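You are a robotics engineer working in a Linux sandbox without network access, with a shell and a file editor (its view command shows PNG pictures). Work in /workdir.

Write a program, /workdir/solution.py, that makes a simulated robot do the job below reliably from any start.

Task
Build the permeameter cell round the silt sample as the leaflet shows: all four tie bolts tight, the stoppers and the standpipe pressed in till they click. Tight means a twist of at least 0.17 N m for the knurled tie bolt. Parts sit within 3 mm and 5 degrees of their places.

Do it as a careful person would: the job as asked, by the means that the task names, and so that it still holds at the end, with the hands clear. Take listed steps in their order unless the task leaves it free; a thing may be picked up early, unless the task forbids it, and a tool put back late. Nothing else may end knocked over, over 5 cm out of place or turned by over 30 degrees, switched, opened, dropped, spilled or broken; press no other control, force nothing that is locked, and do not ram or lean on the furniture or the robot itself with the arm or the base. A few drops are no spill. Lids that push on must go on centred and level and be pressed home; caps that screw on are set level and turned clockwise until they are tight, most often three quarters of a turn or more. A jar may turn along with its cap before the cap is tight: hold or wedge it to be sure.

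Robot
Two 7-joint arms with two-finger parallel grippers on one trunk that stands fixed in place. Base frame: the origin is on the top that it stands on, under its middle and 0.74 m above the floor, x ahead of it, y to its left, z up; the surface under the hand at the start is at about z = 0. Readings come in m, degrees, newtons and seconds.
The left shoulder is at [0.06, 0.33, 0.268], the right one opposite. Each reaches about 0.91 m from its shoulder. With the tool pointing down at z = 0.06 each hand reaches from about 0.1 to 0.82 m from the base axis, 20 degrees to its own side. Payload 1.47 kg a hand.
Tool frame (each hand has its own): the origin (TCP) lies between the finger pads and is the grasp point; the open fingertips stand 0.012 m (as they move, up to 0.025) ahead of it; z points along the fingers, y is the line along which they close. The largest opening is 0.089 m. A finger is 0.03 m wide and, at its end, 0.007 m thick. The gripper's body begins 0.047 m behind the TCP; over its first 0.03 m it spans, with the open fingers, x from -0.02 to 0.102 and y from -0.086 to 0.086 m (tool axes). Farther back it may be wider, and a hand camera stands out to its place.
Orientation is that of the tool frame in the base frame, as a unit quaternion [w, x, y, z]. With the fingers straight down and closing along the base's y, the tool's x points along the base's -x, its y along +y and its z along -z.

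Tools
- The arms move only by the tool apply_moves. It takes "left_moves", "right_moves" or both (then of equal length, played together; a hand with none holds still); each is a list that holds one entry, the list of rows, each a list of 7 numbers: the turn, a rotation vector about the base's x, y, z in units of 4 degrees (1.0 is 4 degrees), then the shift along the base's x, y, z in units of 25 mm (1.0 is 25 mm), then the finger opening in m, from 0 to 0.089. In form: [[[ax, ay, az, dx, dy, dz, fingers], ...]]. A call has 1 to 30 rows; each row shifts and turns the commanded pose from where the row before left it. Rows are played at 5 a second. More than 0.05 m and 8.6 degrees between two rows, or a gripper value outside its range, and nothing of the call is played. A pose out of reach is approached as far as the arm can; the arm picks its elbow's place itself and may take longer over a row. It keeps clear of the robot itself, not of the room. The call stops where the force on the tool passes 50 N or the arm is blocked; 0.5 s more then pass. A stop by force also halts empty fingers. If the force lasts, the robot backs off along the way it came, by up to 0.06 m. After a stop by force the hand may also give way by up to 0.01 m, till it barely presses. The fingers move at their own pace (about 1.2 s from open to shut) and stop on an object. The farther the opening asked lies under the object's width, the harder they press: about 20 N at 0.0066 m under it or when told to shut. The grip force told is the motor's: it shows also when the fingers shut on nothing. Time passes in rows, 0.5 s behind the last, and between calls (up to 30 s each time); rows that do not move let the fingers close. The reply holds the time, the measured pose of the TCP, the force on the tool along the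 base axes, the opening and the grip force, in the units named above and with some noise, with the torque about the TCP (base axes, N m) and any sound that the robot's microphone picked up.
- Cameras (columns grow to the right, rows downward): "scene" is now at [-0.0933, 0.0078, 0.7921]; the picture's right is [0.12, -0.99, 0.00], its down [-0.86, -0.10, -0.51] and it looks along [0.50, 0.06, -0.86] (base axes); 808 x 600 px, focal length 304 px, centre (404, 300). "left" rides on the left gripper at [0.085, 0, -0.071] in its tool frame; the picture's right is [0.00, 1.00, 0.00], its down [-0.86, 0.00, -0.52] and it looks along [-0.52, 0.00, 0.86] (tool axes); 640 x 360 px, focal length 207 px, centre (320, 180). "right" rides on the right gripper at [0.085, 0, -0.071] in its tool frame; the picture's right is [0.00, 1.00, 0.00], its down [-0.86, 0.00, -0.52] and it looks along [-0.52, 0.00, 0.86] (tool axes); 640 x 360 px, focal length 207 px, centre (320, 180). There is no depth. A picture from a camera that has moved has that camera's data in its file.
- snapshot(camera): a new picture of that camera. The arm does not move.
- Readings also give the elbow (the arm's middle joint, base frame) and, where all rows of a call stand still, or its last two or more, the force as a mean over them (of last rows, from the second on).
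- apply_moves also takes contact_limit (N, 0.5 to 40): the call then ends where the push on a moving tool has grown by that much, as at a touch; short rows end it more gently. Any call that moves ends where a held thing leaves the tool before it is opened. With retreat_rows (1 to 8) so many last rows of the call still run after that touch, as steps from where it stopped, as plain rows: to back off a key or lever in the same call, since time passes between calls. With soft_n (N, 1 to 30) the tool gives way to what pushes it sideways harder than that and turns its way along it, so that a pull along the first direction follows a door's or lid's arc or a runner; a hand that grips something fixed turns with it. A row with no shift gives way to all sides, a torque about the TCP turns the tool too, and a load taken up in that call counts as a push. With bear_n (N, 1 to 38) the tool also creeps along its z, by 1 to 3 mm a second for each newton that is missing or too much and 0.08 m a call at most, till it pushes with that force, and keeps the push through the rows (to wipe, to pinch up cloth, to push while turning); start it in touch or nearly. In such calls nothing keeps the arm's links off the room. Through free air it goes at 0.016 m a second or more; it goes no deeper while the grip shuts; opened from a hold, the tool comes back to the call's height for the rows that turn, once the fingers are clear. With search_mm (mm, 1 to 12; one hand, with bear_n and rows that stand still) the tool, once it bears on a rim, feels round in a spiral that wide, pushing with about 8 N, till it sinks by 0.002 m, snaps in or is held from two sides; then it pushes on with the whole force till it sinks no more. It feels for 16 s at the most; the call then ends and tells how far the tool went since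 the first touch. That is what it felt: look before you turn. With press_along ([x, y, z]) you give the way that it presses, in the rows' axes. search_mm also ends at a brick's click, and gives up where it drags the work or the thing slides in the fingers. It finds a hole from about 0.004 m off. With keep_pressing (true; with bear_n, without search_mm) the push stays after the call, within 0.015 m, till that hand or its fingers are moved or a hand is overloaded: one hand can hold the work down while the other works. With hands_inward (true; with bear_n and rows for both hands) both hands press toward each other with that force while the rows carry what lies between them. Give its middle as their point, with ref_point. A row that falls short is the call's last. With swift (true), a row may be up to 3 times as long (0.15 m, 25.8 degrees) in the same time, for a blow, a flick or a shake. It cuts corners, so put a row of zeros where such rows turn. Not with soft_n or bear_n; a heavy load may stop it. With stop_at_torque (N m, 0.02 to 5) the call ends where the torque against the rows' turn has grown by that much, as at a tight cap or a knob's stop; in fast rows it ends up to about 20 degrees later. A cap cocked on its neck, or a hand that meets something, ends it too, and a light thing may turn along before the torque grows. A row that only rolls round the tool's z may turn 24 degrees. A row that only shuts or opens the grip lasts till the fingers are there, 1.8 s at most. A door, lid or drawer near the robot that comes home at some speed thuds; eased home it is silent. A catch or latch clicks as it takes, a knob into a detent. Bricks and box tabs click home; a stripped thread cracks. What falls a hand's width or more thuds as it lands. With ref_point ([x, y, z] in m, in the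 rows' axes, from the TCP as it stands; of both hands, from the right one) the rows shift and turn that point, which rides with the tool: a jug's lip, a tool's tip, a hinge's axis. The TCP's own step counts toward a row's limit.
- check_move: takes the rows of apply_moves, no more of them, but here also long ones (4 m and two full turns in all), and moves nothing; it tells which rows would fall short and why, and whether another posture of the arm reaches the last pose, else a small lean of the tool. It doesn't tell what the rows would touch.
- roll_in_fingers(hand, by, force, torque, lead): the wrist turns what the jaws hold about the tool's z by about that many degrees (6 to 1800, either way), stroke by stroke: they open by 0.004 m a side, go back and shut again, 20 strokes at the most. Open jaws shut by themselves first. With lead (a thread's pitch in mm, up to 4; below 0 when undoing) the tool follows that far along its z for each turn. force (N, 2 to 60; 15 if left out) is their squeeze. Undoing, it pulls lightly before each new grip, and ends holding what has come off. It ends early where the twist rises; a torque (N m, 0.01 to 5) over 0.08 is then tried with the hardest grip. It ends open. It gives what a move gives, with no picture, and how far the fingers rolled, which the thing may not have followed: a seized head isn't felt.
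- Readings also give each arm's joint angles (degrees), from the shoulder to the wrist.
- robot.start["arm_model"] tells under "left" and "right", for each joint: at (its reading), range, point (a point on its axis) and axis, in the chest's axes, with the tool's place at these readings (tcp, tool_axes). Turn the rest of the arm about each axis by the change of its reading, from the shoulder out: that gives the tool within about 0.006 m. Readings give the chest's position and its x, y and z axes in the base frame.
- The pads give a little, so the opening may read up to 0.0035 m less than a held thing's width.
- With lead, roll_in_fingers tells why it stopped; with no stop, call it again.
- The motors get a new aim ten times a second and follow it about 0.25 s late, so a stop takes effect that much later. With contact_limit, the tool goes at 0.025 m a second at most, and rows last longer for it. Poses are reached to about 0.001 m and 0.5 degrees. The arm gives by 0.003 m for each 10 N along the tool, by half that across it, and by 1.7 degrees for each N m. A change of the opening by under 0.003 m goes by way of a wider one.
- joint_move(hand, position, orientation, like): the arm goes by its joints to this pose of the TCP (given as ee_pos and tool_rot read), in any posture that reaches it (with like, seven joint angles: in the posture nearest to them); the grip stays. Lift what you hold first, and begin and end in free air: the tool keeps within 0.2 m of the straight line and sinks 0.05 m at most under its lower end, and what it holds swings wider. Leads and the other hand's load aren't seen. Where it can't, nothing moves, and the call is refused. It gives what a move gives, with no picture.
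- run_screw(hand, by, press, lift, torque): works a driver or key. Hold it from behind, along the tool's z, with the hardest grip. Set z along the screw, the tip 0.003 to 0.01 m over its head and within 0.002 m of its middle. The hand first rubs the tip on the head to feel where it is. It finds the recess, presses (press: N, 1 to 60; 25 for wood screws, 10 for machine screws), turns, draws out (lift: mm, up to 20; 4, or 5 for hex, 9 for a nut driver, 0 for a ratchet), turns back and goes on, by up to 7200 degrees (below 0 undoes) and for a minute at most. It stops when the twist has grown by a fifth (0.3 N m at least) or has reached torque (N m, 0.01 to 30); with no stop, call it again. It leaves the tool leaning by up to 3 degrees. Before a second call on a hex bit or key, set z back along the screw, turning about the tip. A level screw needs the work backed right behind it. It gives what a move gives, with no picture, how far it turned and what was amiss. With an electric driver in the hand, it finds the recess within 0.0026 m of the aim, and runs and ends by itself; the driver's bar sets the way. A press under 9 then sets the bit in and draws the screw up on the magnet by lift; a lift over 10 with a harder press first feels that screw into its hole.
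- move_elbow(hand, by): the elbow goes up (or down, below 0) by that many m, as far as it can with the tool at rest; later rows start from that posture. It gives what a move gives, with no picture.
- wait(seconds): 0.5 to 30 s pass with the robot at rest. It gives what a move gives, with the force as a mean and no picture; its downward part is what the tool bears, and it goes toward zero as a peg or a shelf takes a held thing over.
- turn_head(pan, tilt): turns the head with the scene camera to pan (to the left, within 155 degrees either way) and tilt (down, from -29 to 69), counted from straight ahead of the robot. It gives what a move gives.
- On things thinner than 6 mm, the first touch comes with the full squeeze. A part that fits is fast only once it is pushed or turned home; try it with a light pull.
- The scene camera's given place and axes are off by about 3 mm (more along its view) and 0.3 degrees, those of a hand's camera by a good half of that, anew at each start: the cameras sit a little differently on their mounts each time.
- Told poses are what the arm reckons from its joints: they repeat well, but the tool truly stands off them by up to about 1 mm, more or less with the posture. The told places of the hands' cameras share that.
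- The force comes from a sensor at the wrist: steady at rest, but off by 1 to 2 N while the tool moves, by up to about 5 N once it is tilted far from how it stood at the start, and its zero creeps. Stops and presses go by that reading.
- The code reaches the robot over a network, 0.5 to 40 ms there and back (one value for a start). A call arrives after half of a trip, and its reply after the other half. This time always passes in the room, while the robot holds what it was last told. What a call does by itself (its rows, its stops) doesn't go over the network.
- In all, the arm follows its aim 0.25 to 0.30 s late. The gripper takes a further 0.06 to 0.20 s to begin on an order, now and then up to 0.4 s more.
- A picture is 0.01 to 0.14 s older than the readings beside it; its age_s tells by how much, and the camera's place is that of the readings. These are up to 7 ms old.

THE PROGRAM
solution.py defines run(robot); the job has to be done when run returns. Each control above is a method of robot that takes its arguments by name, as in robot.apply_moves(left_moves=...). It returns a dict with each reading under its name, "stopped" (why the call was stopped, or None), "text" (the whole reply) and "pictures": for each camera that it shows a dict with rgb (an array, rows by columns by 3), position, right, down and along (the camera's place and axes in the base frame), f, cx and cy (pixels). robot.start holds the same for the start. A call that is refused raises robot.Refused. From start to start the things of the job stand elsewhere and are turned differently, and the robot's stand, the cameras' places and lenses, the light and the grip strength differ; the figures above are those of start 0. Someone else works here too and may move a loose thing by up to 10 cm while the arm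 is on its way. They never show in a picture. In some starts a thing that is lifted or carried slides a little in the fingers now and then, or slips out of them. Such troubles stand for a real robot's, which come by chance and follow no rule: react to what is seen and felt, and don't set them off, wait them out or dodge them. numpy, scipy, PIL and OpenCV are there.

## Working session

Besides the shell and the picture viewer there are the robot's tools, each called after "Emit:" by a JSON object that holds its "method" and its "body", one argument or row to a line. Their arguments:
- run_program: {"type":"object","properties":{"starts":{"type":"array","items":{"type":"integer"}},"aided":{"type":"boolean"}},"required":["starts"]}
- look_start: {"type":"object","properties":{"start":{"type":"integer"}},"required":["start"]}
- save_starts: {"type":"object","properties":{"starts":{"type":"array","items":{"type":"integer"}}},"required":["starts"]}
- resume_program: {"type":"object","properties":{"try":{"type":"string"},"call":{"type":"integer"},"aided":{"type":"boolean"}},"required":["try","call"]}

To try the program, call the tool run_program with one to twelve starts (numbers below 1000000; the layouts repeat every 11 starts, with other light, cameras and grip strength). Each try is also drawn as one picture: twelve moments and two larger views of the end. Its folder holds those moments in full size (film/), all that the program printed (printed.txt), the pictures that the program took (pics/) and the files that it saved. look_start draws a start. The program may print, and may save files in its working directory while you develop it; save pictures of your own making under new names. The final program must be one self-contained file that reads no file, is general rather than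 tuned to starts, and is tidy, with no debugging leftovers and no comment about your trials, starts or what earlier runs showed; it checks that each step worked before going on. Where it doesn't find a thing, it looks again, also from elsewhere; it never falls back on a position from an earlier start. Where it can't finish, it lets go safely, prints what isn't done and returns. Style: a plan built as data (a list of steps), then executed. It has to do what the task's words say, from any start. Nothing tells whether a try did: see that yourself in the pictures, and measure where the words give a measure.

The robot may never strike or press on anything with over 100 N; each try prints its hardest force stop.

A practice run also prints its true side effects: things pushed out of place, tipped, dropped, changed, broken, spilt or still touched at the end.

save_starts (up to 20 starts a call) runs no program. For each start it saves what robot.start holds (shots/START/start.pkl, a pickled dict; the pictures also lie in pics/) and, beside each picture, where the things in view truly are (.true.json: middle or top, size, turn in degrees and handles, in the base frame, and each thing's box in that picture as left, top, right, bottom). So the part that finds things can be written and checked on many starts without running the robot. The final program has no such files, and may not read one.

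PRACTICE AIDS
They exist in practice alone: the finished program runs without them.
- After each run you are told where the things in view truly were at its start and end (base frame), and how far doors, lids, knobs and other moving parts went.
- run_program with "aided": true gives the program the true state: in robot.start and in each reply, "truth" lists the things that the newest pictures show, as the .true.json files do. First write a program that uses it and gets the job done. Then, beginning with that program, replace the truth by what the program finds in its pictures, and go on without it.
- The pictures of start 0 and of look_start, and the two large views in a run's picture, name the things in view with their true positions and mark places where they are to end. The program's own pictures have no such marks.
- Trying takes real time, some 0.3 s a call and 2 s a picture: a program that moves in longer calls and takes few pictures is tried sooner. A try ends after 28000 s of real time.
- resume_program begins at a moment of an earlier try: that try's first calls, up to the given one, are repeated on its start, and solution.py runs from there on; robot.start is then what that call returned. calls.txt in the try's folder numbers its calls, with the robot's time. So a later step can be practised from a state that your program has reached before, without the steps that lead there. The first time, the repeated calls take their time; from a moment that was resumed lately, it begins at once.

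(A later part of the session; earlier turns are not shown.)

```bash
cd /workdir/runs; cat ../dev/t_seq.py ../dev/t_v.py; grep -n -E "TROUBLE|STEP|leant|STOP|stopped" 028_start2006/trace.txt | cut -c1-220 | head -50
```

```text
import pickle,sys,numpy as np
np.set_printoptions(precision=0,suppress=True,linewidth=200)
run,lo,hi=sys.argv[1],int(sys.argv[2]),int(sys.argv[3])
D=pickle.load(open(f'../runs/{run}/log.pkl','rb'))
for n,name,kw,r in D['log']:
    if name!='snapshot' and lo<=n<=hi:
        h = kw.get('hand') or ('left' if 'left_moves' in kw else 'right')
        print(n,h[0],name[:5],len(kw.get(h+'_moves',[[]])[0]),1000*np.array(r[h+'_ee_pos']),np.array(r[h+'_joint angles']),'elbow',1000*np.array(r[h+'_elbow']))
import pickle,re,sys,time
exec(open('p1_vision.py').read()+open('p2_arm.py').read()+open('p3_job.py').read())
from geo import sheet
np.set_printoptions(precision=2,suppress=True,linewidth=160)
def note(*a): pass
def nums(s): return np.array([float(x) for x in re.findall(r'-?\d+\.?\d*(?:e-?\d+)?',s.replace('float64','').replace('float32',''))])
def views_of(run):
    T=open(f'../runs/{run}/trace.txt').read().split('\n'); D=pickle.load(open(f'../runs/{run}/log.pkl','rb')); V={}; last={}
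    M={s:nums([l for l in T if 'calibrated '+s in l][-1]) for s in SIDES}
    for n,name,kw,r in D['log']:
        if name=='snapshot' and kw['camera'] in SIDES:
            s=kw['camera']; V[n]=(r['pictures'][s],M[s][:6],last,s,r.get('truth'))
        elif name!='snapshot': last=r
    def view(n):
        p,m,r,s,t=V[n]; a=Arm.__new__(Arm); a.reply,a.side=r,s
        v=View(p,m,[f.moved(a.pose) for f in fingers(a.width)]); v.truth=t; v.hand=a.pose; return v
    return view,sorted(V),pose_at(*M['left'][6:10])
def crop(v,c,half=60,z=4):
    u,w=v.project(np.array(c,float)); im=np.asarray(v.picture['rgb'])
    return cv2.resize(cv2.getRectSubPix(im,(2*half,2*half),(float(u),float(w))),None,fx=z,fy=z,interpolation=cv2.INTER_CUBIC)
1:   # STEP find the base
19:   # STEP find the parts
42:   # STEP lay the lower stone
56:   # TROUBLE forced drop
60:   # STEP lay the lower stone
86:   # TROUBLE the porous stone is not where it was
89:   # STEP lay the lower stone
121:87 t201 r apply 4 {'contact_limit': 3} [403.6, -74.8, 48.8, 247.3, -0.3, -0.0] F [-0.2, -0.6, 1.0] Tz 0.04 w 43.2 g 13.7 stopped in row 4 (right hand): the force on the tool changed by as muc
127:   # STEP put on the lower gasket
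143:   # TROUBLE forced drop
147:   # STEP check the stack
150:   # STEP lay the lower stone
155:111 t237 r apply 4 {'contact_limit': 2.5} [403.8, -74.8, 59.0, 187.9, -0.1, 0.1] F [-0.2, -0.4, 0.9] Tz 0.01 w 29.5 g 0.0 stopped in row 4 (right hand): the force on the tool changed by as muc
158:   # STEP put on the lower gasket
197:143 t308 r apply 4 {'contact_limit': 3} [381.7, -77.5, 59.0, 97.5, 0.0, -0.2] F [0.2, -0.4, 1.0] Tz 0.02 w 11.5 g 16.9 stopped in row 3 (right hand): the force on the tool changed by as muc
204:148 t314 r apply 4 {'contact_limit': 2.5} [404.7, -75.2, 52.9, 97.3, 0.1, 0.2] F [-0.2, -0.6, 3.1] Tz -0.02 w 48.8 g 0.1 stopped in row 4 (right hand): the force on the tool changed by as muc
207:   # STEP stand the sample ring
226:162 t335 r apply 8 {'contact_limit': 3} [403.5, -74.8, 97.3, 181.3, 0.1, -0.1] F [0.2, 0.3, -3.1] Tz 0.01 w 53.6 g 27.9 stopped in row 5 (right hand): the force on the tool changed by as muc
231:165 t337 r apply 5 {'contact_limit': 3} [402.3, -75.4, 97.2, 181.3, 0.1, -0.1] F [0.7, 0.3, -3.5] Tz 0.02 w 53.6 g 27.5 stopped in row 3 (right hand): the force on the tool changed by as muc
234:167 t340 r apply 6 {'contact_limit': 3} [404.1, -75.4, 97.1, 181.3, 0.1, -0.1] F [0.2, 0.3, -3.1] Tz 0.01 w 53.6 g 27.2 stopped in row 3 (right hand): the force on the tool changed by as muc
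237:169 t342 r apply 5 {'contact_limit': 3} [402.6, -74.9, 96.5, 181.3, 0.1, -0.2] F [0.4, 0.2, -4.2] Tz 0.01 w 53.6 g 27.2 stopped in row 3 (right hand): the force on the tool changed by as muc
240:171 t344 r apply 6 {'contact_limit': 3} [402.9, -74.8, 96.4, 181.3, 0.1, -0.1] F [-0.2, 0.0, -3.2] Tz 0.01 w 53.6 g 27.0 stopped in row 3 (right hand): the force on the tool changed by as muc
243:173 t347 r apply 5 {'contact_limit': 3} [400.7, -74.1, 97.0, 181.3, 0.1, 0.0] F [0.1, 0.1, -3.7] Tz 0.01 w 53.3 g 26.9 stopped in row 3 (right hand): the force on the tool changed by as muc
246:175 t349 r apply 6 {'contact_limit': 3} [405.9, -75.7, 96.4, 181.3, 0.1, -0.1] F [-0.2, 0.2, -2.7] Tz 0.03 w 53.3 g 26.5 stopped in row 3 (right hand): the force on the tool changed by as muc
249:177 t351 r apply 5 {'contact_limit': 3} [403.2, -76.6, 96.0, 181.3, 0.2, -0.1] F [0.1, 0.8, -3.0] Tz 0.01 w 53.3 g 27.1 stopped in row 3 (right hand): the force on the tool changed by as muc
252:179 t354 r apply 5 {'contact_limit': 3} [403.1, -73.6, 96.0, 181.3, 0.1, -0.1] F [-0.2, -0.8, -2.7] Tz 0.04 w 53.3 g 26.6 stopped in row 3 (right hand): the force on the tool changed by as muc
255:181 t356 r apply 5 {'contact_limit': 3} [402.5, -72.6, 96.6, 181.3, 0.0, -0.1] F [0.6, -0.8, -4.2] Tz 0.02 w 53.3 g 26.1 stopped in row 3 (right hand): the force on the tool changed by as muc
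262:186 t362 r apply 4 {'contact_limit': 2.5} [403.6, -74.1, 109.6, 181.3, 0.0, -0.0] F [0.3, -0.5, 1.1] Tz 0.03 w 46.1 g 0.0 stopped in row 4 (right hand): the force on the tool changed by as muc
265:   # STEP lay the upper stone
280:   # TROUBLE the porous stone is not where it was
283:   # STEP lay the upper stone
363:267 t609 l apply 15  [319.0, 125.3, 105.6, 254.8, -0.3, -0.0] F [-0.2, 0.0, 0.1] Tz -0.02 w 88.7 g 0.1 the left upper arm leant on something, up to 5 N
508:   # TROUBLE no porous stone is to be seen
511:   # STEP lay the upper stone
670:   # TROUBLE no porous stone is to be seen
673:   # STEP lay the upper stone
816:   # TROUBLE no porous stone is to be seen
819:   # STEP lay the upper stone
953:   # TROUBLE no porous stone is to be seen
956:   # STEP lay the upper stone
1115:   # TROUBLE no porous stone is to be seen
1118:   # STEP lay the upper stone
1261:   # TROUBLE no porous stone is to be seen
1264:   # STEP lay the upper stone
1387:   # TROUBLE no porous stone is to be seen
1390:   # STEP withdraw
```

```bash
cd /workdir/runs; sed -n 283,400p 028_start2006/trace.txt | cut -c1-200; tail -12 028_start2006/trace.txt | cut -c1-220
```

```text
   # STEP lay the upper stone
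202 t394 r apply 4  [480.6, -138.7, 243.9, 254.9, 0.0, -0.3] F [0.2, 0.4, 0.0] Tz 0.01 w 50.8 g 0.0 
203 t396 r joint  {'position': [0.48054, -0.13846, 0.24456], 'orientation': [0.0, 1.0, -1.6081226496766364e-16, 0.0], 'like': [-24.48746296834433, -2.236771613882987, 0.0, 116.8, 0.0, 65.1782023369479
204 t398 r apply 9  [569.2, -104.2, 219.6, 180.3, -0.1, -0.1] F [-0.1, 0.1, 0.0] Tz 0.02 w 50.8 g 0.1 
205 snap right pic 57
206 t401 r apply 10  [509.1, -209.0, 220.2, 180.3, -0.1, -0.1] F [0.1, 0.2, 0.2] Tz 0.01 w 50.8 g 0.0 
207 snap right pic 58
208 t404 r apply 10  [393.8, -149.0, 220.0, 180.2, 0.0, -0.1] F [0.1, 0.2, 0.1] Tz 0.02 w 50.8 g 0.1 
209 snap right pic 59
   # look for porous stone [ 479.33 -143.95] [(np.float32(0.44), array([ 479.74, -144.19,    8.82]), 34), (np.float32(0.43), array([ 480.12, -143.82,    9.33]), 27), (np.float32(0.42), array([ 479.77,
210 t415 r apply 1  [394.0, -149.1, 245.3, 180.2, 0.0, -0.2] F [0.1, 0.4, 0.4] Tz 0.0 w 50.8 g 0.0 
211 t416 r joint  {'position': [0.39407195577318543, -0.14902080646579316, 0.24512], 'orientation': [0.0, 1.0, -1.6081226496766364e-16, 0.0], 'like': [-28.446051409498487, -18.49231782661894, 0.0, 131
212 t421 r apply 19  [481.0, -150.0, 93.8, 104.7, 0.1, 0.1] F [0.0, 0.3, 0.4] Tz 0.01 w 50.8 g 0.1 
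213 snap right pic 60
214 t425 r apply 16  [484.9, -143.7, 94.1, 180.0, 0.0, -0.0] F [0.1, 0.5, 0.2] Tz 0.01 w 50.8 g 0.0 
215 snap right pic 61
216 t428 r apply 16  [481.2, -139.0, 94.0, 254.9, -0.1, -0.1] F [0.0, 0.4, -0.1] Tz 0.0 w 50.8 g 0.0 
217 snap right pic 62
   # pinned porous stone [(np.float32(0.39), array([ 479.46, -144.06,    7.17]), 4), (np.float32(0.37), array([ 479.86, -143.7 ,    8.36]), 16), (np.float32(0.27), array([ 483.27, -144.95,   15.19]), 
218 t432 r apply 4  [481.1, -138.5, 245.3, 254.9, 0.0, -0.3] F [0.2, 0.4, 0.3] Tz 0.01 w 50.8 g 0.1 
219 t434 r joint  {'position': [0.48115945893692297, -0.13870449777928268, 0.24512], 'orientation': [0.0, 1.0, -1.6081226496766364e-16, 0.0], 'like': [-24.428098682063435, -3.1111585430244806, 0.0, 11
220 t437 r apply 12  [560.4, -315.1, 219.5, 180.2, -0.0, 0.1] F [-0.1, 0.6, 0.2] Tz 0.0 w 50.8 g 0.1 
221 snap right pic 63
222 t440 r apply 10  [500.4, -420.0, 219.8, 179.8, 0.0, -0.0] F [-0.1, 0.4, 0.1] Tz 0.0 w 50.8 g 0.1 
223 snap right pic 64
224 t443 r apply 10  [388.9, -360.5, 220.2, 179.8, 0.0, -0.0] F [0.0, 0.3, 0.4] Tz 0.01 w 50.8 g 0.0 
225 snap right pic 65
226 t446 r apply 11  [479.8, -404.5, 329.9, 179.8, 0.0, -0.0] F [-0.3, 0.1, 0.1] Tz 0.01 w 50.8 g 0.0 
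227 t448 l apply 11  [560.1, 165.2, 219.6, 180.3, -0.1, 0.1] F [0.0, 0.6, -0.2] Tz -0.01 w 88.7 g 0.1 
228 snap left pic 66
229 t451 l apply 10  [499.2, 270.0, 219.9, 180.1, -0.1, 0.1] F [0.0, 0.3, -0.2] Tz -0.02 w 88.7 g 0.0 
230 snap left pic 67
231 t454 l apply 10  [385.1, 210.3, 220.0, 180.1, -0.1, 0.1] F [0.2, 0.5, 0.0] Tz -0.01 w 88.7 g 0.0 
232 snap left pic 68
   #    found head plate 0.9 [584.41 191.38] 1.9
   #    found bolt bush 0.97 [494.92 272.64] 0.4
   #    found cell spring 0.9 [ 430.75 -352.87] 0.1
   #    found cell collar 0.88 [ 351.55 -302.86] -0.7
   # look for porous stone [ 470.   -354.97] [(np.float32(0.34), array([ 308.28, -379.15,   24.62]), 57), (np.float32(0.34), array([ 305.89, -374.82,   21.64]), 55), (np.float32(0.34), array([ 307.54,
233 t480 l apply 11  [480.2, 255.2, 330.4, 180.1, -0.1, -0.0] F [0.2, 0.1, -0.1] Tz -0.02 w 88.7 g 0.2 
234 t485 r apply 20  [382.1, -400.5, 109.9, 105.2, -0.2, -0.0] F [0.0, 0.5, 0.1] Tz 0.0 w 50.8 g 0.0 
235 snap right pic 69
236 t489 r apply 15  [383.6, -392.6, 109.1, 180.1, -0.1, -0.2] F [0.1, 0.2, 0.1] Tz 0.01 w 50.8 g 0.0 
237 snap right pic 70
238 t492 r apply 15  [385.1, -387.4, 109.5, 255.0, -0.2, -0.1] F [0.0, 0.5, 0.2] Tz 0.0 w 50.8 g 0.1 
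239 snap right pic 71
   # pinned porous stone [(np.float32(0.15), array([ 309.48, -373.35,   26.56]), 60), (np.float32(0.15), array([ 307.85, -384.04,   23.9 ]), 61), (np.float32(0.14), array([ 308.24, -390.44,   23.9 ]),
   # look for rubber gasket [ 470.   -354.97] [(np.float32(0.46), array([ 478.64, -182.74,   35.48]), 90), (np.float32(0.42), array([ 479.64, -194.39,   26.43]), 48), (np.float32(0.39), array([ 473.37
240 t519 r apply 24  [480.2, -187.1, 117.0, 105.0, -0.2, 0.1] F [0.0, 0.5, 0.3] Tz 0.01 w 50.8 g 0.1 
241 snap right pic 72
242 t522 r apply 15  [484.2, -182.4, 116.3, 179.9, 0.1, 0.1] F [0.2, 0.4, 0.3] Tz 0.01 w 50.8 g 0.0 
243 snap right pic 73
244 t526 r apply 15  [479.7, -177.0, 116.3, 254.9, -0.1, -0.1] F [0.2, 0.5, 0.1] Tz 0.0 w 50.8 g 0.0 
245 snap right pic 74
   # pinned rubber gasket [(np.float32(0.41), array([ 471.79, -168.84,   22.81]), 14), (np.float32(0.41), array([ 470.63, -170.96,   21.88]), 28), (np.float32(0.36), array([ 476.82, -174.29,   33.87])
246 t531 r apply 4  [479.9, -177.5, 244.6, 254.8, -0.0, -0.2] F [-0.3, 0.3, 0.5] Tz 0.01 w 50.8 g 0.1 
247 t533 r joint  {'position': [0.4799256720240025, -0.17730349131471948, 0.24484], 'orientation': [0.0, 1.0, -1.6081226496766364e-16, 0.0], 'like': [-19.982656341335552, -5.09869671411864, 0.0, 119.7
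248 t537 r apply 18  [506.8, -196.5, 113.4, 105.1, 0.1, 0.2] F [0.1, 0.5, 0.2] Tz 0.0 w 50.8 g 0.0 
249 snap right pic 75
250 t541 r apply 15  [511.4, -190.8, 113.3, 179.8, -0.1, 0.1] F [0.0, 0.4, 0.2] Tz 0.01 w 50.8 g 0.0 
251 snap right pic 76
252 t545 r apply 15  [507.1, -184.5, 113.6, 254.6, -0.3, -0.0] F [-0.3, 0.6, 0.3] Tz 0.01 w 50.8 g 0.1 
253 snap right pic 77
   # pinned rubber gasket [(np.float32(0.28), array([ 493.2 , -175.34,   38.45]), 89), (np.float32(0.25), array([ 517.45, -176.42,   32.  ]), 89), (np.float32(0.22), array([ 493.95, -178.92,   35.16])
254 t549 r apply 4  [506.7, -184.8, 245.0, 255.1, -0.2, 0.0] F [0.0, 0.5, 0.4] Tz 0.01 w 50.8 g 0.0 
255 t551 r joint  {'position': [0.5068136808003709, -0.18475841561932038, 0.245], 'orientation': [0.0, 1.0, -1.6081226496766364e-16, 0.0], 'like': [-18.007309066738323, -0.5290974284173476, 0.0, 114.7
256 t555 r apply 18  [456.9, -200.0, 116.7, 104.8, 0.0, -0.0] F [-0.1, 0.4, 0.3] Tz 0.01 w 50.8 g 0.0 
257 snap right pic 78
258 t559 r apply 15  [460.7, -194.3, 116.7, 179.9, -0.1, 0.0] F [0.0, 0.5, 0.3] Tz 0.01 w 50.8 g 0.1 
259 snap right pic 79
260 t563 r apply 15  [457.1, -188.2, 117.0, 254.8, -0.1, -0.1] F [-0.1, 0.4, 0.2] Tz 0.0 w 50.8 g 0.0 
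261 snap right pic 80
   # pinned rubber gasket [(np.float32(0.3), array([ 468.33, -182.07,   42.32]), 89), (np.float32(0.27), array([ 446.77, -181.39,   33.3 ]), 75), (np.float32(0.23), array([ 459.56, -180.97,   30.84]),
   # look for porous stone [470.   205.03] [(np.float32(0.28), array([583.59, 181.87,  22.31]), 88), (np.float32(0.27), array([583.36, 202.43,  23.63]), 86), (np.float32(0.23), array([424.77, 262.84, 
   # look for rubber gasket [470.   205.03] [(np.float32(0.36), array([298.6 , 135.26,  24.93]), 90), (np.float32(0.35), array([405.32,  81.3 ,  25.72]), 66), (np.float32(0.35), array([383.43,  78.22,
262 t597 r apply 20  [479.6, -405.1, 330.2, 180.1, -0.0, 0.1] F [-0.1, 0.3, 0.2] Tz 0.01 w 50.8 g 0.1 
263 t602 l apply 20  [312.9, 119.0, 106.1, 105.0, 0.1, 0.2] F [3.0, 0.8, 0.0] Tz -0.04 w 88.4 g 0.1 
264 snap left pic 81
265 t606 l apply 15  [318.1, 123.8, 105.8, 180.0, -0.2, 0.1] F [-0.1, 0.0, 0.0] Tz -0.02 w 88.7 g 0.1 
266 snap left pic 82
267 t609 l apply 15  [319.0, 125.3, 105.6, 254.8, -0.3, -0.0] F [-0.2, 0.0, 0.1] Tz -0.02 w 88.7 g 0.1 the left upper arm leant on something, up to 5 N
268 snap left pic 83
   # pinned rubber gasket [(np.float32(0.16), array([303.76, 129.68,  44.38]), 83), (np.float32(0.15), array([300.87, 144.96,  29.47]), 71), (np.float32(0.15), array([301.92, 127.25,  29.75]), 71)]
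269 t614 l apply 4  [318.9, 126.0, 245.2, 254.8, -0.3, -0.2] F [0.1, 0.2, -0.3] Tz -0.03 w 88.7 g 0.0 
270 t616 l joint  {'position': [0.31910594643092927, 0.12563731132094497, 0.24508], 'orientation': [0.0, 1.0, -6.123233995736766e-17, -0.0], 'like': [38.263639137930745, -28.78306063330832, 0.0, 140.7
271 t620 l apply 18  [406.3, 75.6, 107.3, 105.0, 0.2, 0.1] F [0.0, 0.0, 0.1] Tz -0.02 w 88.7 g 0.1 
272 snap left pic 84
273 t624 l apply 15  [410.4, 81.5, 107.1, 179.9, -0.2, 0.3] F [0.1, -0.2, 0.0] Tz -0.02 w 88.7 g 0.1 
274 snap left pic 85
275 t627 l apply 15  [406.4, 86.0, 107.3, 254.8, -0.3, 0.2] F [0.1, 0.0, 0.1] Tz -0.02 w 88.7 g 0.0 
276 snap left pic 86
   # pinned rubber gasket [(np.float32(0.17), array([395.87,  69.83,  47.04]), 88), (np.float32(0.17), array([396.93,  71.26,  42.46]), 74), (np.float32(0.17), array([395.32,  68.02,  53.14]), 67)]
277 t636 l apply 24  [385.4, 73.2, 102.7, 105.2, 0.0, -0.0] F [0.2, 0.0, -0.1] Tz -0.02 w 88.7 g 0.1 
278 snap left pic 87
279 t640 l apply 15  [389.1, 78.5, 102.4, 179.8, -0.1, 0.0] F [0.1, -0.2, 0.0] Tz -0.02 w 88.7 g 0.0 
280 snap left pic 88
281 t643 l apply 15  [385.3, 83.5, 102.8, 255.2, -0.1, -0.1] F [0.2, 0.0, 0.1] Tz -0.03 w 88.7 g 0.0 
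282 snap left pic 89
   # pinned rubber gasket [(np.float32(0.19), array([380.67,  68.56,  44.33]), 90), (np.float32(0.19), array([392.99,  85.27,  31.56]), 88), (np.float32(0.18), array([389.33,  70.2 ,  41.38]), 46)]
283 t651 l apply 20  [480.0, 254.4, 330.6, 180.1, 0.0, -0.0] F [0.2, -0.1, 0.0] Tz -0.03 w 88.7 g 0.0 
284 t655 r apply 17  [559.6, -144.6, 219.7, 180.1, -0.0, 0.1] F [-0.1, 0.6, 0.2] Tz 0.01 w 50.8 g 0.0 
285 snap right pic 90
286 t657 r apply 10  [500.8, -249.1, 220.2, 180.0, 0.0, -0.1] F [0.3, 0.7, 0.6] Tz 0.01 w 50.8 g 0.0 
287 snap right pic 91
288 t660 r apply 10  [384.7, -190.5, 219.4, 180.0, 0.0, -0.0] F [0.0, 0.7, 0.5] Tz 0.0 w 50.8 g 0.1 
289 snap right pic 92
   # look for porous stone [ 470.   -184.97] [(np.float32(0.41), array([ 480.05, -144.  ,    9.55]), 18), (np.float32(0.4), array([ 479.71, -144.15,    8.49]), 9), (np.float32(0.4), array([ 479.44, -1
290 t671 r apply 1  [384.8, -190.5, 245.0, 180.0, 0.0, -0.1] F [-0.1, 0.8, 0.4] Tz 0.0 w 50.8 g 0.1 
291 t672 r joint  {'position': [0.38484799999999997, -0.19031014100975793, 0.245], 'orientation': [0.0, 1.0, -1.6081226496766364e-16, 0.0], 'like': [-23.268481673505605, -23.730604050857632, 0.0, 136.
292 t677 r apply 19  [481.2, -149.5, 94.8, 105.1, 0.0, 0.3] F [-0.3, 0.8, 0.2] Tz 0.01 w 50.8 g 0.0 
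293 snap right pic 93
294 t681 r apply 16  [485.7, -144.4, 95.0, 179.9, -0.1, 0.0] F [-0.1, 0.4, 0.5] Tz 0.01 w 50.8 g 0.0 
295 snap right pic 94
296 t685 r apply 16  [481.6, -138.2, 94.3, 254.8, -0.0, -0.2] F [-0.2, 0.6, 0.6] Tz 0.01 w 50.8 g 0.1 
297 snap right pic 95
   # pinned porous stone [(np.float32(0.38), array([ 479.49, -143.96,    6.97]), 5), (np.float32(0.36), array([ 479.35, -143.2 ,    9.13]), 21), (np.float32(0.31), array([ 480.89, -143.65,   11.76]), 
   # look for rubber gasket [ 470.   -184.97] [(np.float32(0.8), array([ 470.73, -164.35,   19.04]), 11), (np.float32(0.8), array([ 470.75, -164.29,   19.08]), 10), (np.float32(0.79), array([ 470.73, 
298 t706 r apply 4  [482.1, -138.6, 245.4, 254.8, 0.0, -0.3] F [-0.3, 0.7, 0.4] Tz 0.0 w 50.8 g 0.2 
1107 t3148 l apply 10  [559.9, 275.3, 219.2, 179.8, 0.1, -0.0] F [-0.5, -0.6, 0.7] Tz 0.02 w 88.7 g 0.0 
1108 snap left pic 444
1109 t3151 l apply 10  [499.8, 379.6, 219.7, 180.0, 0.1, -0.0] F [-0.5, -0.4, 0.8] Tz 0.03 w 88.7 g 0.2 
1110 snap left pic 445
1111 t3153 l apply 10  [389.8, 320.4, 219.9, 180.0, 0.1, -0.0] F [-0.3, -0.4, 0.8] Tz 0.02 w 88.7 g 0.0 
1112 snap left pic 446
   # look for porous stone [470.   315.03] [(np.float32(0.34), array([435.44, 157.12,  21.47]), 73), (np.float32(0.31), array([434.19, 151.  ,  20.76]), 68), (np.float32(0.31), array([440.41, 157.5 ,  21.03]), 78), (np.f
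   # TROUBLE no porous stone is to be seen
1113 t3165 l apply 4  [390.0, 320.4, 220.0, 180.0, 0.1, -0.0] F [-0.4, -0.5, 0.7] Tz 0.03 w 88.7 g 0.1 
1114 t3166 l apply 2  [390.2, 320.2, 240.1, 180.0, 0.1, -0.1] F [-0.5, -0.4, 0.5] Tz 0.03 w 88.7 g 0.0 
   # STEP withdraw
1115 t3169 l apply 11  [479.9, 254.6, 330.5, 180.0, 0.1, -0.0] F [-0.6, -0.4, 0.9] Tz 0.02 w 88.7 g 0.1 
```

View /workdir/runs/028_start2006/film.png

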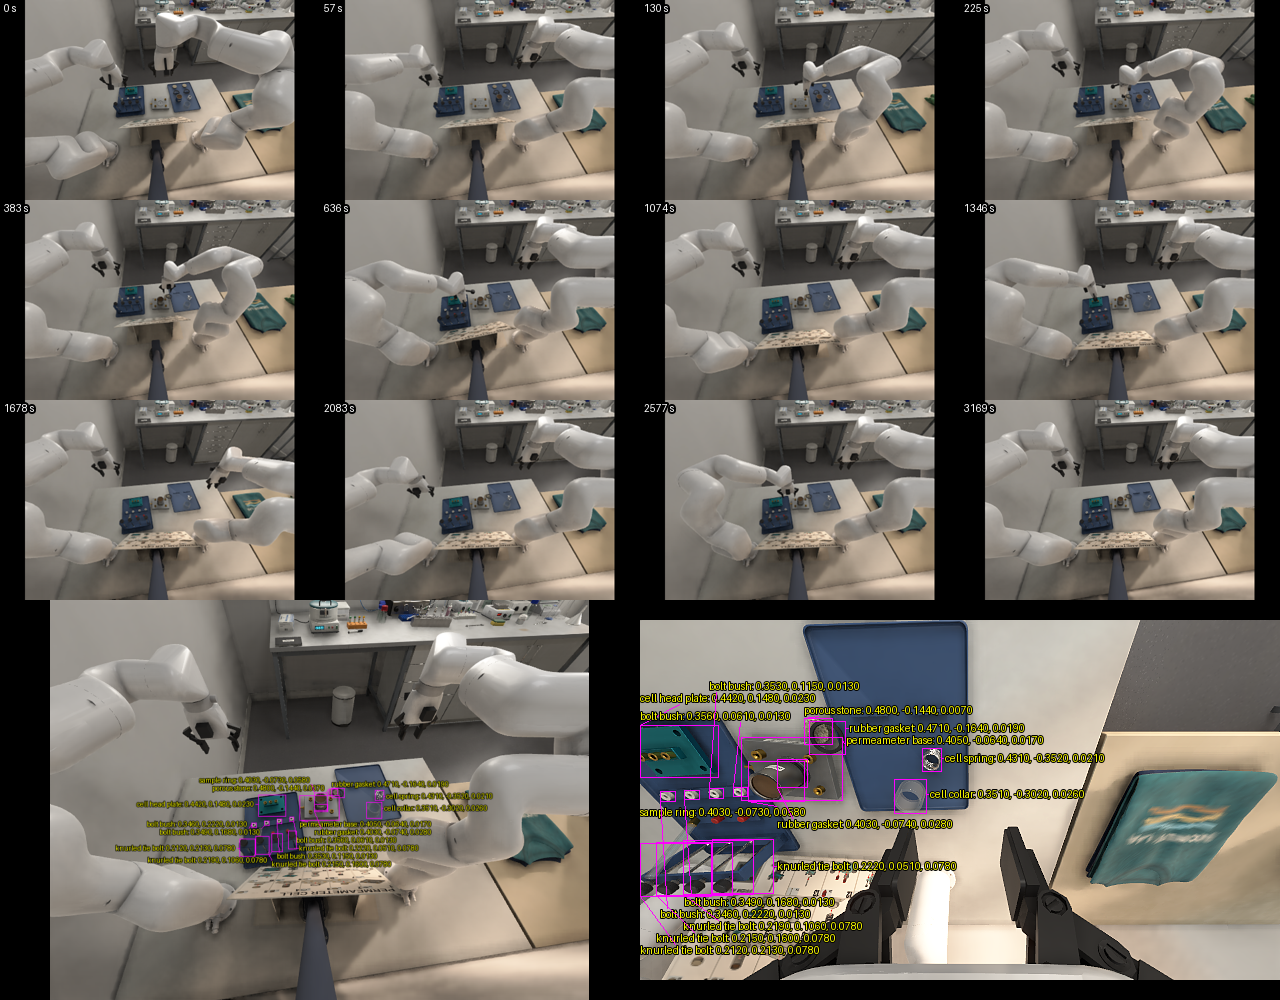

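```bash
cd /workdir/dev; python3 t_seq.py 028_start2006 255 275; echo; python3 t_seq.py 028_start68 975 992; echo; python3 t_seq.py 028_start68 1374 1390; grep -l leant ../runs/02[0-8]*/trace.txt | xargs grep -H leant | cut -c1-250
```

```text
255 r joint 0 [ 507. -185.  245.] [-22.  -0.  39. 115.   1.  66.  17.] elbow [ 108. -313.  561.]
256 r apply 18 [ 457. -200.  117.] [-15.  -0.  33. 137.   0.  43.  93.] elbow [ 109. -313.  561.]
258 r apply 15 [ 461. -194.  117.] [-14.   1.  32. 136.  -1.  43.  19.] elbow [ 114. -314.  560.]
260 r apply 15 [ 457. -188.  117.] [-12.   0.  32. 136.  -0.  43. -55.] elbow [ 112. -313.  561.]
262 r apply 20 [ 480. -405.  330.] [-33. -11.  21. 111.   4.  79. -14.] elbow [  64. -310.  565.]
263 l apply 20 [313. 119. 106.] [ 33. -15.   7. 155.   3.  40. -37.] elbow [ 34. 339. 564.]
265 l apply 15 [318. 124. 106.] [ 22. -16.  17. 155.   7.  40.  33.] elbow [ 25. 327. 564.]
267 l apply 15 [319. 125. 106.] [ 11. -17.  29. 155.  13.  41. 104.] elbow [ 14. 313. 562.]
269 l apply 4 [319. 126. 245.] [ 13. -31.  22. 141.  12.  69. 102.] elbow [-51. 335. 544.]
270 l joint 0 [319. 126. 245.] [ 38. -28.   0. 141.  -0.  67.  38.] elbow [-13. 387. 551.]
271 l apply 18 [406.  76. 107.] [ 40.   3.  -4. 135.   0.  42. -39.] elbow [114. 289. 558.]
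273 l apply 15 [410.  82. 107.] [ 40.   3.  -5. 135.   1.  42.  34.] elbow [115. 290. 558.]
275 l apply 15 [406.  86. 107.] [ 41.   2.  -6. 136.   1.  42. 109.] elbow [111. 293. 559.]

975 l apply 19 [480. 271. 330.] [ 32. -12. -22. 112.  -4.  79.  12.] elbow [ 60. 353. 565.]
976 r apply 17 [ 559. -129.  220.] [  3.  14.  21. 101.  -6.  65.  26.] elbow [ 178. -305.  540.]
978 r apply 10 [ 500. -235.  220.] [ -4.  -3.  16. 122.   1.  61.  11.] elbow [  95. -318.  563.]
980 r apply 10 [ 384. -174.  219.] [  0. -22.  23. 139.  10.  62.  17.] elbow [  -8. -310.  557.]
982 r apply 16 [537. -78. 147.] [  5.  20.  26. 108. -10.  55. 110.] elbow [ 201. -296.  528.]
984 r apply 15 [542. -72. 146.] [ -5.  24.  38. 106. -17.  57.  40.] elbow [ 217. -312.  520.]
986 r apply 15 [538. -67. 147.] [-15.  28.  51. 105. -25.  59. -29.] elbow [ 231. -334.  512.]
988 r apply 3 [537. -67. 245.] [-17.  21.  54.  96. -18.  71. -34.] elbow [ 201. -329.  530.]
989 r joint 0 [538. -66. 245.] [27. 14.  2. 97. -0. 70. 29.] elbow [ 168. -273.  540.]
990 r apply 18 [466. -86. 129.] [ 35.   8.  -4. 124.   1.  48. 106.] elbow [ 139. -279.  551.]
992 r apply 16 [470. -81. 129.] [ 30.   9.   2. 123.  -0.  48.  32.] elbow [ 144. -280.  549.]

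1374 r apply 24 [ 467. -459.  113.] [ -9.   2.  -8. 136.   0.  43.  58.] elbow [ 119. -347.  559.]
1376 r apply 15 [ 471. -454.  113.] [-10.   2.  -6. 135.   0.  42. -17.] elbow [ 121. -347.  559.]
1378 r apply 15 [ 467. -448.  113.] [-11.   1.  -5. 136.   0.  42. -92.] elbow [ 116. -346.  560.]
1380 r apply 24 [ 540. -470.  104.] [ -1.  16. -16. 120.   6.  45.  54.] elbow [ 187. -347.  537.]
1382 r apply 15 [ 543. -466.  104.] [-10.  15.  -6. 119.   2.  45. -17.] elbow [ 186. -357.  537.]
1384 r apply 15 [ 539. -461.  104.] [-18.  14.   3. 121.  -1.  45. -89.] elbow [ 178. -366.  539.]
1386 r apply 20 [ 479. -389.  331.] [-14. -11.   5. 112.   1.  79.  -9.] elbow [  57. -324.  566.]
1387 l apply 14 [640. 180. 219.] [13. 26.  2. 84. -1. 70. 15.] elbow [229. 289. 509.]
1389 l apply 9 [630. 286. 220.] [ 5. 20. -1. 93.  0. 67.  4.] elbow [208. 318. 526.]
../runs/020_start38/trace.txt:51 t139 r apply 12  [601.0, 114.7, 199.6, 180.9, 0.1, -0.2] F [0.1, -0.3, -0.3] Tz -0.01 w 88.8 g 0.1 right hand out of reach, approached as far as the arm can: row 9 (row | the right upper arm leant on something, up to 
../runs/022_start44/trace.txt:257 t492 l apply 20  [526.9, -121.9, 189.0, 336.8, 0.1, -0.1] F [0.6, 0.1, 0.0] Tz 0.02 w 31.7 g 0.1 the left upper arm leant on something, up to 46 N| hardest press of base, trunk or arm so far: 46 N
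../runs/022_start44/trace.txt:258 t494 l apply 2  [526.6, -121.6, 262.0, 336.8, 0.0, -0.0] F [0.4, 0.0, -0.3] Tz 0.0 w 31.7 g 0.0 the left upper arm leant on something, up to 46 N| hardest press of base, trunk or arm so far: 46 N
../runs/022_start44/trace.txt:259 t498 l joint  {'position': [0.5053308904648561, -0.10137037218355448, 0.26258800000000004], 'orientation': [0.0, 1.0, -6.123233995736766e-17, -0.0], 'like': [44.087703858805774, 22.018466109648084, 0.0, 53.5, 0.0, 64
../runs/022_start44/trace.txt:287 t583 l apply 20  [463.3, -140.4, 187.5, 334.5, -0.1, -0.1] F [0.0, 0.0, -0.3] Tz 0.01 w 31.7 g 0.0 the left upper arm leant on something, up to 15 N| hardest press of base, trunk or arm so far: 46 N
../runs/022_start44/trace.txt:288 t585 l apply 2  [461.8, -141.5, 262.6, 334.5, -0.2, -0.1] F [0.1, -0.1, -0.1] Tz 0.01 w 31.7 g 0.0 the left upper arm leant on something, up to 15 N| hardest press of base, trunk or arm so far: 46 N
../runs/022_start44/trace.txt:316 t674 l apply 20  [498.6, -32.7, 187.6, 342.9, -0.2, 0.1] F [0.1, 0.1, 0.0] Tz 0.02 w 31.7 g 0.1 the left upper arm leant on something, up to 10 N| hardest press of base, trunk or arm so far: 46 N
../runs/022_start44/trace.txt:317 t675 l apply 2  [498.5, -32.5, 262.3, 342.9, -0.1, -0.3] F [-0.2, 0.1, -0.2] Tz 0.02 w 31.7 g 0.1 the left upper arm leant on something, up to 9 N| hardest press of base, trunk or arm so far: 46 N
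../runs/022_start55/trace.txt:304 t565 l apply 20  [526.8, -124.0, 188.7, 349.9, 0.0, -0.8] F [0.1, 0.2, -0.4] Tz 0.0 w 31.6 g 0.0 the left upper arm leant on something, up to 55 N| hardest press of base, trunk or arm so far: 55 N| stops so far: 1| s
../runs/022_start55/trace.txt:305 t567 l apply 1  [526.6, -124.5, 189.2, 349.9, 0.0, -0.9] F [0.0, 0.0, -0.2] Tz 0.0 w 36.4 g 0.1 the left upper arm leant on something, up to 43 N| hardest press of base, trunk or arm so far: 55 N| stops so far: 1
../runs/022_start55/trace.txt:306 t568 l apply 4  [526.6, -124.5, 189.3, 349.9, 0.0, -0.9] F [0.1, -0.2, -0.3] Tz 0.0 w 36.4 g 0.1 the left upper arm leant on something, up to 41 N| hardest press of base, trunk or arm so far: 55 N| stops so far: 1
../runs/022_start55/trace.txt:307 t570 l apply 2  [526.8, -123.3, 209.2, 350.0, 0.0, -0.9] F [0.1, 0.0, -0.2] Tz 0.0 w 36.4 g 0.0 the left upper arm leant on something, up to 41 N| hardest press of base, trunk or arm so far: 55 N| stops so far: 1
../runs/022_start55/trace.txt:308 t571 l apply 2  [526.9, -123.7, 263.7, 350.0, -0.1, -0.8] F [0.4, 0.1, -0.1] Tz 0.0 w 36.4 g 0.0 the left upper arm leant on something, up to 29 N| hardest press of base, trunk or arm so far: 55 N| stops so far: 1
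../runs/022_start55/trace.txt:309 t575 l joint  {'position': [0.5047330767833254, -0.10198667851548006, 0.26376], 'orientation': [0.0, 1.0, -6.123233995736766e-17, -0.0], 'like': [44.16705039425131, 22.147069953158148, 0.0, 53.9, 0.0, 64.207203252713
../runs/022_start55/trace.txt:337 t666 l apply 20  [461.8, -143.7, 187.7, 332.6, 0.2, -0.1] F [0.2, 0.0, -0.4] Tz 0.0 w 31.6 g 0.1 the left upper arm leant on something, up to 28 N| hardest press of base, trunk or arm so far: 55 N| stops so far: 1
../runs/022_start55/trace.txt:338 t668 l apply 2  [462.2, -143.3, 261.6, 332.6, 0.0, -0.0] F [0.3, -0.1, -0.7] Tz 0.01 w 31.6 g 0.1 the left upper arm leant on something, up to 27 N| hardest press of base, trunk or arm so far: 55 N| stops so far: 1
../runs/022_start55/trace.txt:366 t756 l apply 20  [499.1, -34.8, 186.9, 342.8, -0.2, -0.3] F [0.2, -0.4, 0.0] Tz 0.01 w 31.6 g 0.0 the left upper arm leant on something, up to 6 N| hardest press of base, trunk or arm so far: 55 N| stops so far: 1
../runs/022_start55/trace.txt:367 t757 l apply 2  [499.7, -34.9, 262.8, 343.0, -0.1, -0.2] F [0.3, -0.1, -0.3] Tz 0.0 w 31.6 g 0.1 the left upper arm leant on something, up to 5 N| hardest press of base, trunk or arm so far: 55 N| stops so far: 1
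../runs/028_start2000/trace.txt:167 t313 r apply 30  [579.6, -259.4, 58.3, 157.2, -24.9, -59.8] F [-1.2, 0.8, -2.5] Tz -0.04 w 53.6 g 27.5 the right forearm leant on something, up to 15 N
../runs/028_start2000/trace.txt:168 t315 r apply 10 {'contact_limit': 4} [579.8, -256.4, 47.2, 157.2, -24.3, -59.8] F [-1.3, 1.0, -2.4] Tz -0.06 w 53.6 g 27.5 the right forearm leant on something, up to 31 N| hardest press of base, trunk or arm so fa
../runs/028_start2000/trace.txt:169 t317 r apply 6  [580.2, -255.8, 48.0, 157.2, -24.2, -59.9] F [-1.0, 1.0, 1.8] Tz -0.08 w 72.0 g 0.1 the right forearm leant on something, up to 14 N| hardest press of base, trunk or arm so far: 58 N| stops so far: 
../runs/028_start2000/trace.txt:170 t318 r apply 5  [578.9, -256.7, 245.1, 157.1, -24.3, -59.8] F [-1.0, 0.9, 1.9] Tz -0.07 w 72.0 g 0.0 the right forearm leant on something, up to 13 N| hardest press of base, trunk or arm so far: 58 N| stops so far:
../runs/028_start2006/trace.txt:267 t609 l apply 15  [319.0, 125.3, 105.6, 254.8, -0.3, -0.0] F [-0.2, 0.0, 0.1] Tz -0.02 w 88.7 g 0.1 the left upper arm leant on something, up to 5 N
../runs/028_start68/trace.txt:986 t2794 r apply 15  [537.6, -66.7, 147.2, 255.2, 0.1, -0.1] F [-0.1, -1.6, -0.2] Tz 0.01 w 30.4 g 0.0 the right upper arm leant on something, up to 7 N
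../runs/028_start68/trace.txt:1384 t4016 r apply 15  [539.2, -460.8, 103.8, 254.8, -0.2, -0.1] F [-0.2, -1.3, -0.4] Tz -0.01 w 30.4 g 0.0 the right upper arm leant on something, up to 4 N
```

```bash
cd /workdir/runs; for s in 70 71; do echo == $s; grep -n -E "TROUBLE|STEP|pinned|levelled|FORCED|taken" 028_start$s/trace.txt | cut -c1-230 | tail -32; done
```

```text
== 70
281:   # STEP lay the upper stone
289:   # STEP put on the upper gasket
303:   # pinned rubber gasket [(np.float32(0.95), array([ 555.88, -121.29,    1.59]), 0), (np.float32(0.58), array([ 558.99, -120.66,    7.09]), 5), (np.float32(0.53), array([ 557.15, -124.72,    8.08]), 5)]
304:   # levelled [np.float32(0.94876033), np.float32(0.95230675)] 0 [ 555.9  -121.29    4.09] 0.35844245608654973
314:   # taken [ -0.12 -23.1  -25.25  -0.04   0.    -0.01] 11.2 shown 0.4
317:   # FORCED DROP rubber gasket 5
318:   # TROUBLE forced drop
322:   # STEP put on the upper gasket
330:   # TROUBLE the rubber gasket is not on its seat
333:   # STEP check the stack
336:   # STEP lay the upper stone
344:   # STEP put on the upper gasket
358:   # pinned rubber gasket [(np.float32(0.75), array([ 461.83, -103.26,   19.99]), 39), (np.float32(0.69), array([ 459.23, -103.2 ,   16.93]), 27), (np.float32(0.52), array([ 462.53, -100.23,   28.58]), 43)]
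359:   # levelled [np.float32(0.55427986), np.float32(0.7494688)] 12 [ 463.4  -103.44   21.93] 39.02392518032873
366:   # TROUBLE the fingers met something on their way round the rubber gasket
369:   # STEP put on the upper gasket
376:   # pinned rubber gasket [(np.float32(0.78), array([ 465.3 , -103.81,   17.95]), 36), (np.float32(0.78), array([ 465.04, -103.81,   17.97]), 34), (np.float32(0.49), array([ 468.61, -102.11,   25.92]), 43)]
377:   # levelled [np.float32(0.57705086), np.float32(0.776829)] 12 [ 466.75 -103.96   19.98] 35.569671946733855
382:   # TROUBLE the fingers met something on their way round the rubber gasket
385:   # STEP put on the upper gasket
392:   # pinned rubber gasket [(np.float32(0.79), array([ 465.25, -103.81,   18.02]), 35), (np.float32(0.78), array([ 465.26, -103.82,   18.01]), 35), (np.float32(0.54), array([ 464.65, -103.64,   17.3 ]), 9)]
393:   # levelled [np.float32(0.56518966), np.float32(0.7854574)] 12 [ 466.7  -103.97   20.05] 35.42979216938928
401:   # TROUBLE the fingers met something on their way round the rubber gasket
404:   # STEP put on the upper gasket
411:   # pinned rubber gasket [(np.float32(0.79), array([ 465.11, -103.8 ,   17.39]), 35), (np.float32(0.77), array([ 464.71, -103.73,   17.35]), 34), (np.float32(0.67), array([ 461.74, -103.74,   11.12]), 13)]
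412:   # levelled [np.float32(0.57084703), np.float32(0.7866296)] 12 [ 466.55 -103.95   19.43] 35.34705650592703
420:   # TROUBLE the fingers met something on their way round the rubber gasket
423:   # STEP put on the upper gasket
430:   # pinned rubber gasket [(np.float32(0.77), array([ 465.12, -103.74,   17.77]), 35), (np.float32(0.77), array([ 465.12, -103.74,   17.79]), 35), (np.float32(0.55), array([ 465.39, -103.5 ,   16.29]), 1)]
431:   # levelled [np.float32(0.5405342), np.float32(0.7670389)] 12 [ 466.56 -103.9    19.81] 35.42535320826377
438:   # TROUBLE the fingers met something on their way round the rubber gasket
441:   # STEP withdraw
== 71
249:   # TROUBLE forced drop
253:   # STEP check the stack
256:   # STEP lay the upper stone
264:   # STEP put on the upper gasket
278:   # pinned rubber gasket [(np.float32(0.87), array([483.04,  86.14,  18.54]), 37), (np.float32(0.73), array([482.8 ,  88.49,  15.88]), 31), (np.float32(0.52), array([485.7 ,  91.72,  25.7 ]), 38)]
279:   # levelled [np.float32(0.36460695), np.float32(0.48079324)] 12 [485.58  81.92  30.8 ] 15.273685545162715
285:   # TROUBLE the fingers did not get the rubber gasket
288:   # STEP put on the upper gasket
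295:   # pinned rubber gasket [(np.float32(0.87), array([488.79,  90.95,  20.75]), 44), (np.float32(0.85), array([488.8 ,  91.42,  20.17]), 42), (np.float32(0.7), array([488.56,  93.2 ,  19.14]), 34)]
296:   # levelled [np.float32(0.43228865), np.float32(0.8749879)] 12 [489.13  89.25  22.56] 43.665065698047265
304:   # TROUBLE the fingers did not get the rubber gasket
307:   # STEP put on the upper gasket
314:   # pinned rubber gasket [(np.float32(0.9), array([490.43,  81.19,  15.48]), 30), (np.float32(0.83), array([490.53,  82.54,  14.1 ]), 25), (np.float32(0.56), array([491.86,  78.86,  22.45]), 13)]
315:   # levelled [np.float32(0.48198068), np.float32(0.9003801)] 12 [490.68  79.96  17.64] 30.019303324673096
322:   # TROUBLE the fingers met something on their way round the rubber gasket
325:   # STEP put on the upper gasket
332:   # pinned rubber gasket [(np.float32(0.89), array([490.41,  81.2 ,  15.6 ]), 30), (np.float32(0.88), array([490.42,  81.16,  15.65]), 30), (np.float32(0.58), array([490.91,  80.29,  18.38]), 18)]
333:   # levelled [np.float32(0.49131727), np.float32(0.88833636)] 12 [490.64  79.99  17.77] 29.69325220701536
339:   # TROUBLE the fingers met something on their way round the rubber gasket
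342:   # STEP put on the upper gasket
349:   # pinned rubber gasket [(np.float32(0.88), array([490.46,  81.17,  15.59]), 30), (np.float32(0.87), array([490.19,  81.75,  15.04]), 27), (np.float32(0.55), array([492.06,  78.8 ,  22.23]), 12)]
350:   # levelled [np.float32(0.49989402), np.float32(0.8844576)] 12 [490.71  79.95  17.75] 29.89281604829507
355:   # TROUBLE the fingers met something on their way round the rubber gasket
358:   # STEP put on the upper gasket
365:   # pinned rubber gasket [(np.float32(0.89), array([490.49,  81.19,  15.62]), 30), (np.float32(0.87), array([490.21,  81.83,  15.04]), 26), (np.float32(0.55), array([491.88,  78.97,  22.16]), 11)]
366:   # levelled [np.float32(0.4906374), np.float32(0.88865757)] 12 [490.73  79.97  17.78] 29.92471075033067
371:   # TROUBLE the fingers met something on their way round the rubber gasket
374:   # STEP put on the upper gasket
381:   # pinned rubber gasket [(np.float32(0.89), array([490.55,  81.16,  15.48]), 30), (np.float32(0.87), array([490.37,  81.58,  15.06]), 28), (np.float32(0.54), array([491.91,  78.93,  21.74]), 12)]
382:   # levelled [np.float32(0.48813868), np.float32(0.88649416)] 12 [490.8   79.94  17.65] 29.876832806923336
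389:   # TROUBLE the fingers met something on their way round the rubber gasket
392:   # STEP withdraw
```

```bash
cd /workdir/runs; tail -3 028_start70/printed.txt 028_start2000/printed.txt; grep -n -B12 -A8 "167 t313" 028_start2000/trace.txt | cut -c1-330; cd ../dev; python3 t_seq.py 028_start2000 165 172; ls ../runs/028_start2000/film; tail -3 ../runs/028_start70/trace.txt; python3 t_seq.py 028_start70 300 340 | tail -3
```

```text
227-159 snap right pic 40
228-   # pinned sample ring [(np.float32(0.69), array([ 403.  , -185.27,   33.36]), 74), (np.float32(0.66), array([ 403.08, -186.26,   33.86]), 71), (np.float32(0.65), array([ 403.08, -185.79,   34.01]), 71)]
229-   # levelled [np.float32(0.09849828), np.float32(0.6860116)] 0 [ 393.95 -210.65   40.96] 74.23296626287129
230-160 t292 r apply 3  [404.7, -180.6, 245.0, 255.0, -0.0, -0.2] F [0.1, -0.5, -0.5] Tz -0.01 w 48.8 g 0.1 
231-161 t294 r joint  {'position': [0.404758100134936, -0.1803496853191859, 0.245], 'orientation': [0.0, 1.0, -1.6081226496766364e-16, 0.0], 'like': [-23.464381509171478, -19.29762603986448, 0.0, 132.8, 0.0, 65.10762574590137, -23.464381509171478]} [404.7, -180.6, 245.0, 180.0, -0.1, 0.1] F [0.1, -1.0, -0.2] Tz 0.0 w 48.8 g 0.0 
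232-162 t299 r apply 18  [401.7, -186.5, 96.5, 247.4, 0.1, 0.1] F [0.1, -0.7, 0.3] Tz -0.01 w 72.0 g 0.0 
233-163 t300 r apply 1  [402.8, -186.9, 96.7, 247.4, 0.1, 0.1] F [0.1, -0.7, 0.2] Tz -0.01 w 72.0 g 0.1 
234-164 t303 r apply 12 {'contact_limit': 4} [402.6, -186.8, 41.3, 247.4, 0.1, 0.1] F [0.4, -0.7, 0.0] Tz -0.02 w 72.0 g 0.0 
235-165 t304 r apply 1  [402.6, -186.6, 41.3, 247.4, 0.1, -0.1] F [0.2, -0.4, 0.2] Tz -0.01 w 53.6 g 26.8 
236-   # taken [-28.27  -1.56 -15.6    3.56  -3.87  74.04] 53.6 shown 0.0
237-166 t306 r apply 3  [401.4, -186.9, 66.6, 247.4, 0.1, 0.1] F [0.4, -0.6, -4.3] Tz -0.01 w 53.6 g 27.4 
238-   # set right [ 587.08 -263.32] 65.0 [ 579.83 -260.48   46.35 -202.5   -24.87  -60.05] 0.275
239:167 t313 r apply 30  [579.6, -259.4, 58.3, 157.2, -24.9, -59.8] F [-1.2, 0.8, -2.5] Tz -0.04 w 53.6 g 27.5 the right forearm leant on something, up to 15 N
240-168 t315 r apply 10 {'contact_limit': 4} [579.8, -256.4, 47.2, 157.2, -24.3, -59.8] F [-1.3, 1.0, -2.4] Tz -0.06 w 53.6 g 27.5 the right forearm leant on something, up to 31 N| hardest press of base, trunk or arm so far: 58 N| stops so far: 1| stopped in row 4 (right hand): the arm was blocked (upper arm on somet
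241-169 t317 r apply 6  [580.2, -255.8, 48.0, 157.2, -24.2, -59.9] F [-1.0, 1.0, 1.8] Tz -0.08 w 72.0 g 0.1 the right forearm leant on something, up to 14 N| hardest press of base, trunk or arm so far: 58 N| stops so far: 1
242-170 t318 r apply 5  [578.9, -256.7, 245.1, 157.1, -24.3, -59.8] F [-1.0, 0.9, 1.9] Tz -0.07 w 72.0 g 0.0 the right forearm leant on something, up to 13 N| hardest press of base, trunk or arm so far: 58 N| stops so far: 1
243-171 t321 r joint  {'position': [0.57944, -0.25652, 0.24504], 'orientation': [0.0, 1.0, -1.6081226496766364e-16, 0.0], 'like': [-8.051639577444321, -6.500204372558575, 0.0, 149.4, 0.0, -12.339203313412348, -8.051639577444321]} [579.3, -256.4, 245.0, 180.0, 0.0, 0.2] F [0.0, -0.5, 0.3] Tz 0.0 w 72.0 g 0.0 hardest press of base
244-172 t325 r apply 17  [588.8, -268.8, 138.5, 105.1, -0.2, 0.1] F [0.3, -0.9, 0.0] Tz -0.01 w 72.0 g 0.2 hardest press of base, trunk or arm so far: 58 N| stops so far: 1
245-173 snap right pic 41
246-174 t328 r apply 15  [592.4, -263.8, 138.2, 179.9, -0.1, -0.1] F [0.2, -0.8, 0.1] Tz -0.01 w 72.0 g 0.0 hardest press of base, trunk or arm so far: 58 N| stops so far: 1
247-175 snap right pic 42
165 r apply 1 [ 403. -187.   41.] [-11.   4.  33. 150.  -4.  27. -42.] elbow [ 129. -314.  557.]
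166 r apply 3 [ 401. -187.   67.] [-10.  -2.  33. 149.   2.  32. -46.] elbow [ 101. -308.  562.]
167 r apply 30 [ 580. -259.   58.] [-88. -79. 112. 146.  -2. -29.  92.] elbow [ 98. -37. 303.]
168 r apply 10 [ 580. -256.   47.] [-89. -78. 115. 145.   5. -29.  86.] elbow [103. -38. 306.]
169 r apply 6 [ 580. -256.   48.] [-89. -78. 115. 145.   5. -29.  86.] elbow [103. -38. 306.]
170 r apply 5 [ 579. -257.  245.] [-71. -50.  82. 149.  -9. -12.  65.] elbow [  38. -106.  462.]
171 r joint 0 [ 579. -256.  245.] [  8.  10.  -0. 102.   0.  68.   8.] elbow [ 162. -315.  547.]
172 r apply 17 [ 589. -269.  138.] [ 15.  18. -10. 110.   3.  53.  79.] elbow [ 196. -302.  532.]
00_0s.png
01_30s.png
02_60s.png
03_97s.png
04_122s.png
05_153s.png
06_208s.png
07_259s.png
08_332s.png
09_435s.png
10_541s.png
11_655s.png
314 t603 r apply 2  [468.1, -126.1, 66.3, 187.6, -0.0, 0.2] F [-0.4, -0.1, 0.0] Tz 0.01 w 24.5 g 0.0 
   # STEP withdraw
315 t608 r apply 21  [479.8, -406.3, 330.5, 180.2, 0.1, -0.3] F [-0.5, 0.3, -0.2] Tz 0.0 w 24.5 g 0.1 
313 r apply 4 [ 468. -126.   46.] [ -5.  18.  31. 131. -16.  35.  31.] elbow [ 196. -315.  533.]
314 r apply 2 [ 468. -126.   66.] [ -6.  15.  33. 131. -13.  38.  29.] elbow [ 181. -315.  540.]
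315 r apply 21 [ 480. -406.  330.] [-23. -11.  12. 111.   2.  79. -12.] elbow [  61. -319.  565.]tail: option used in invalid context -- 3
```

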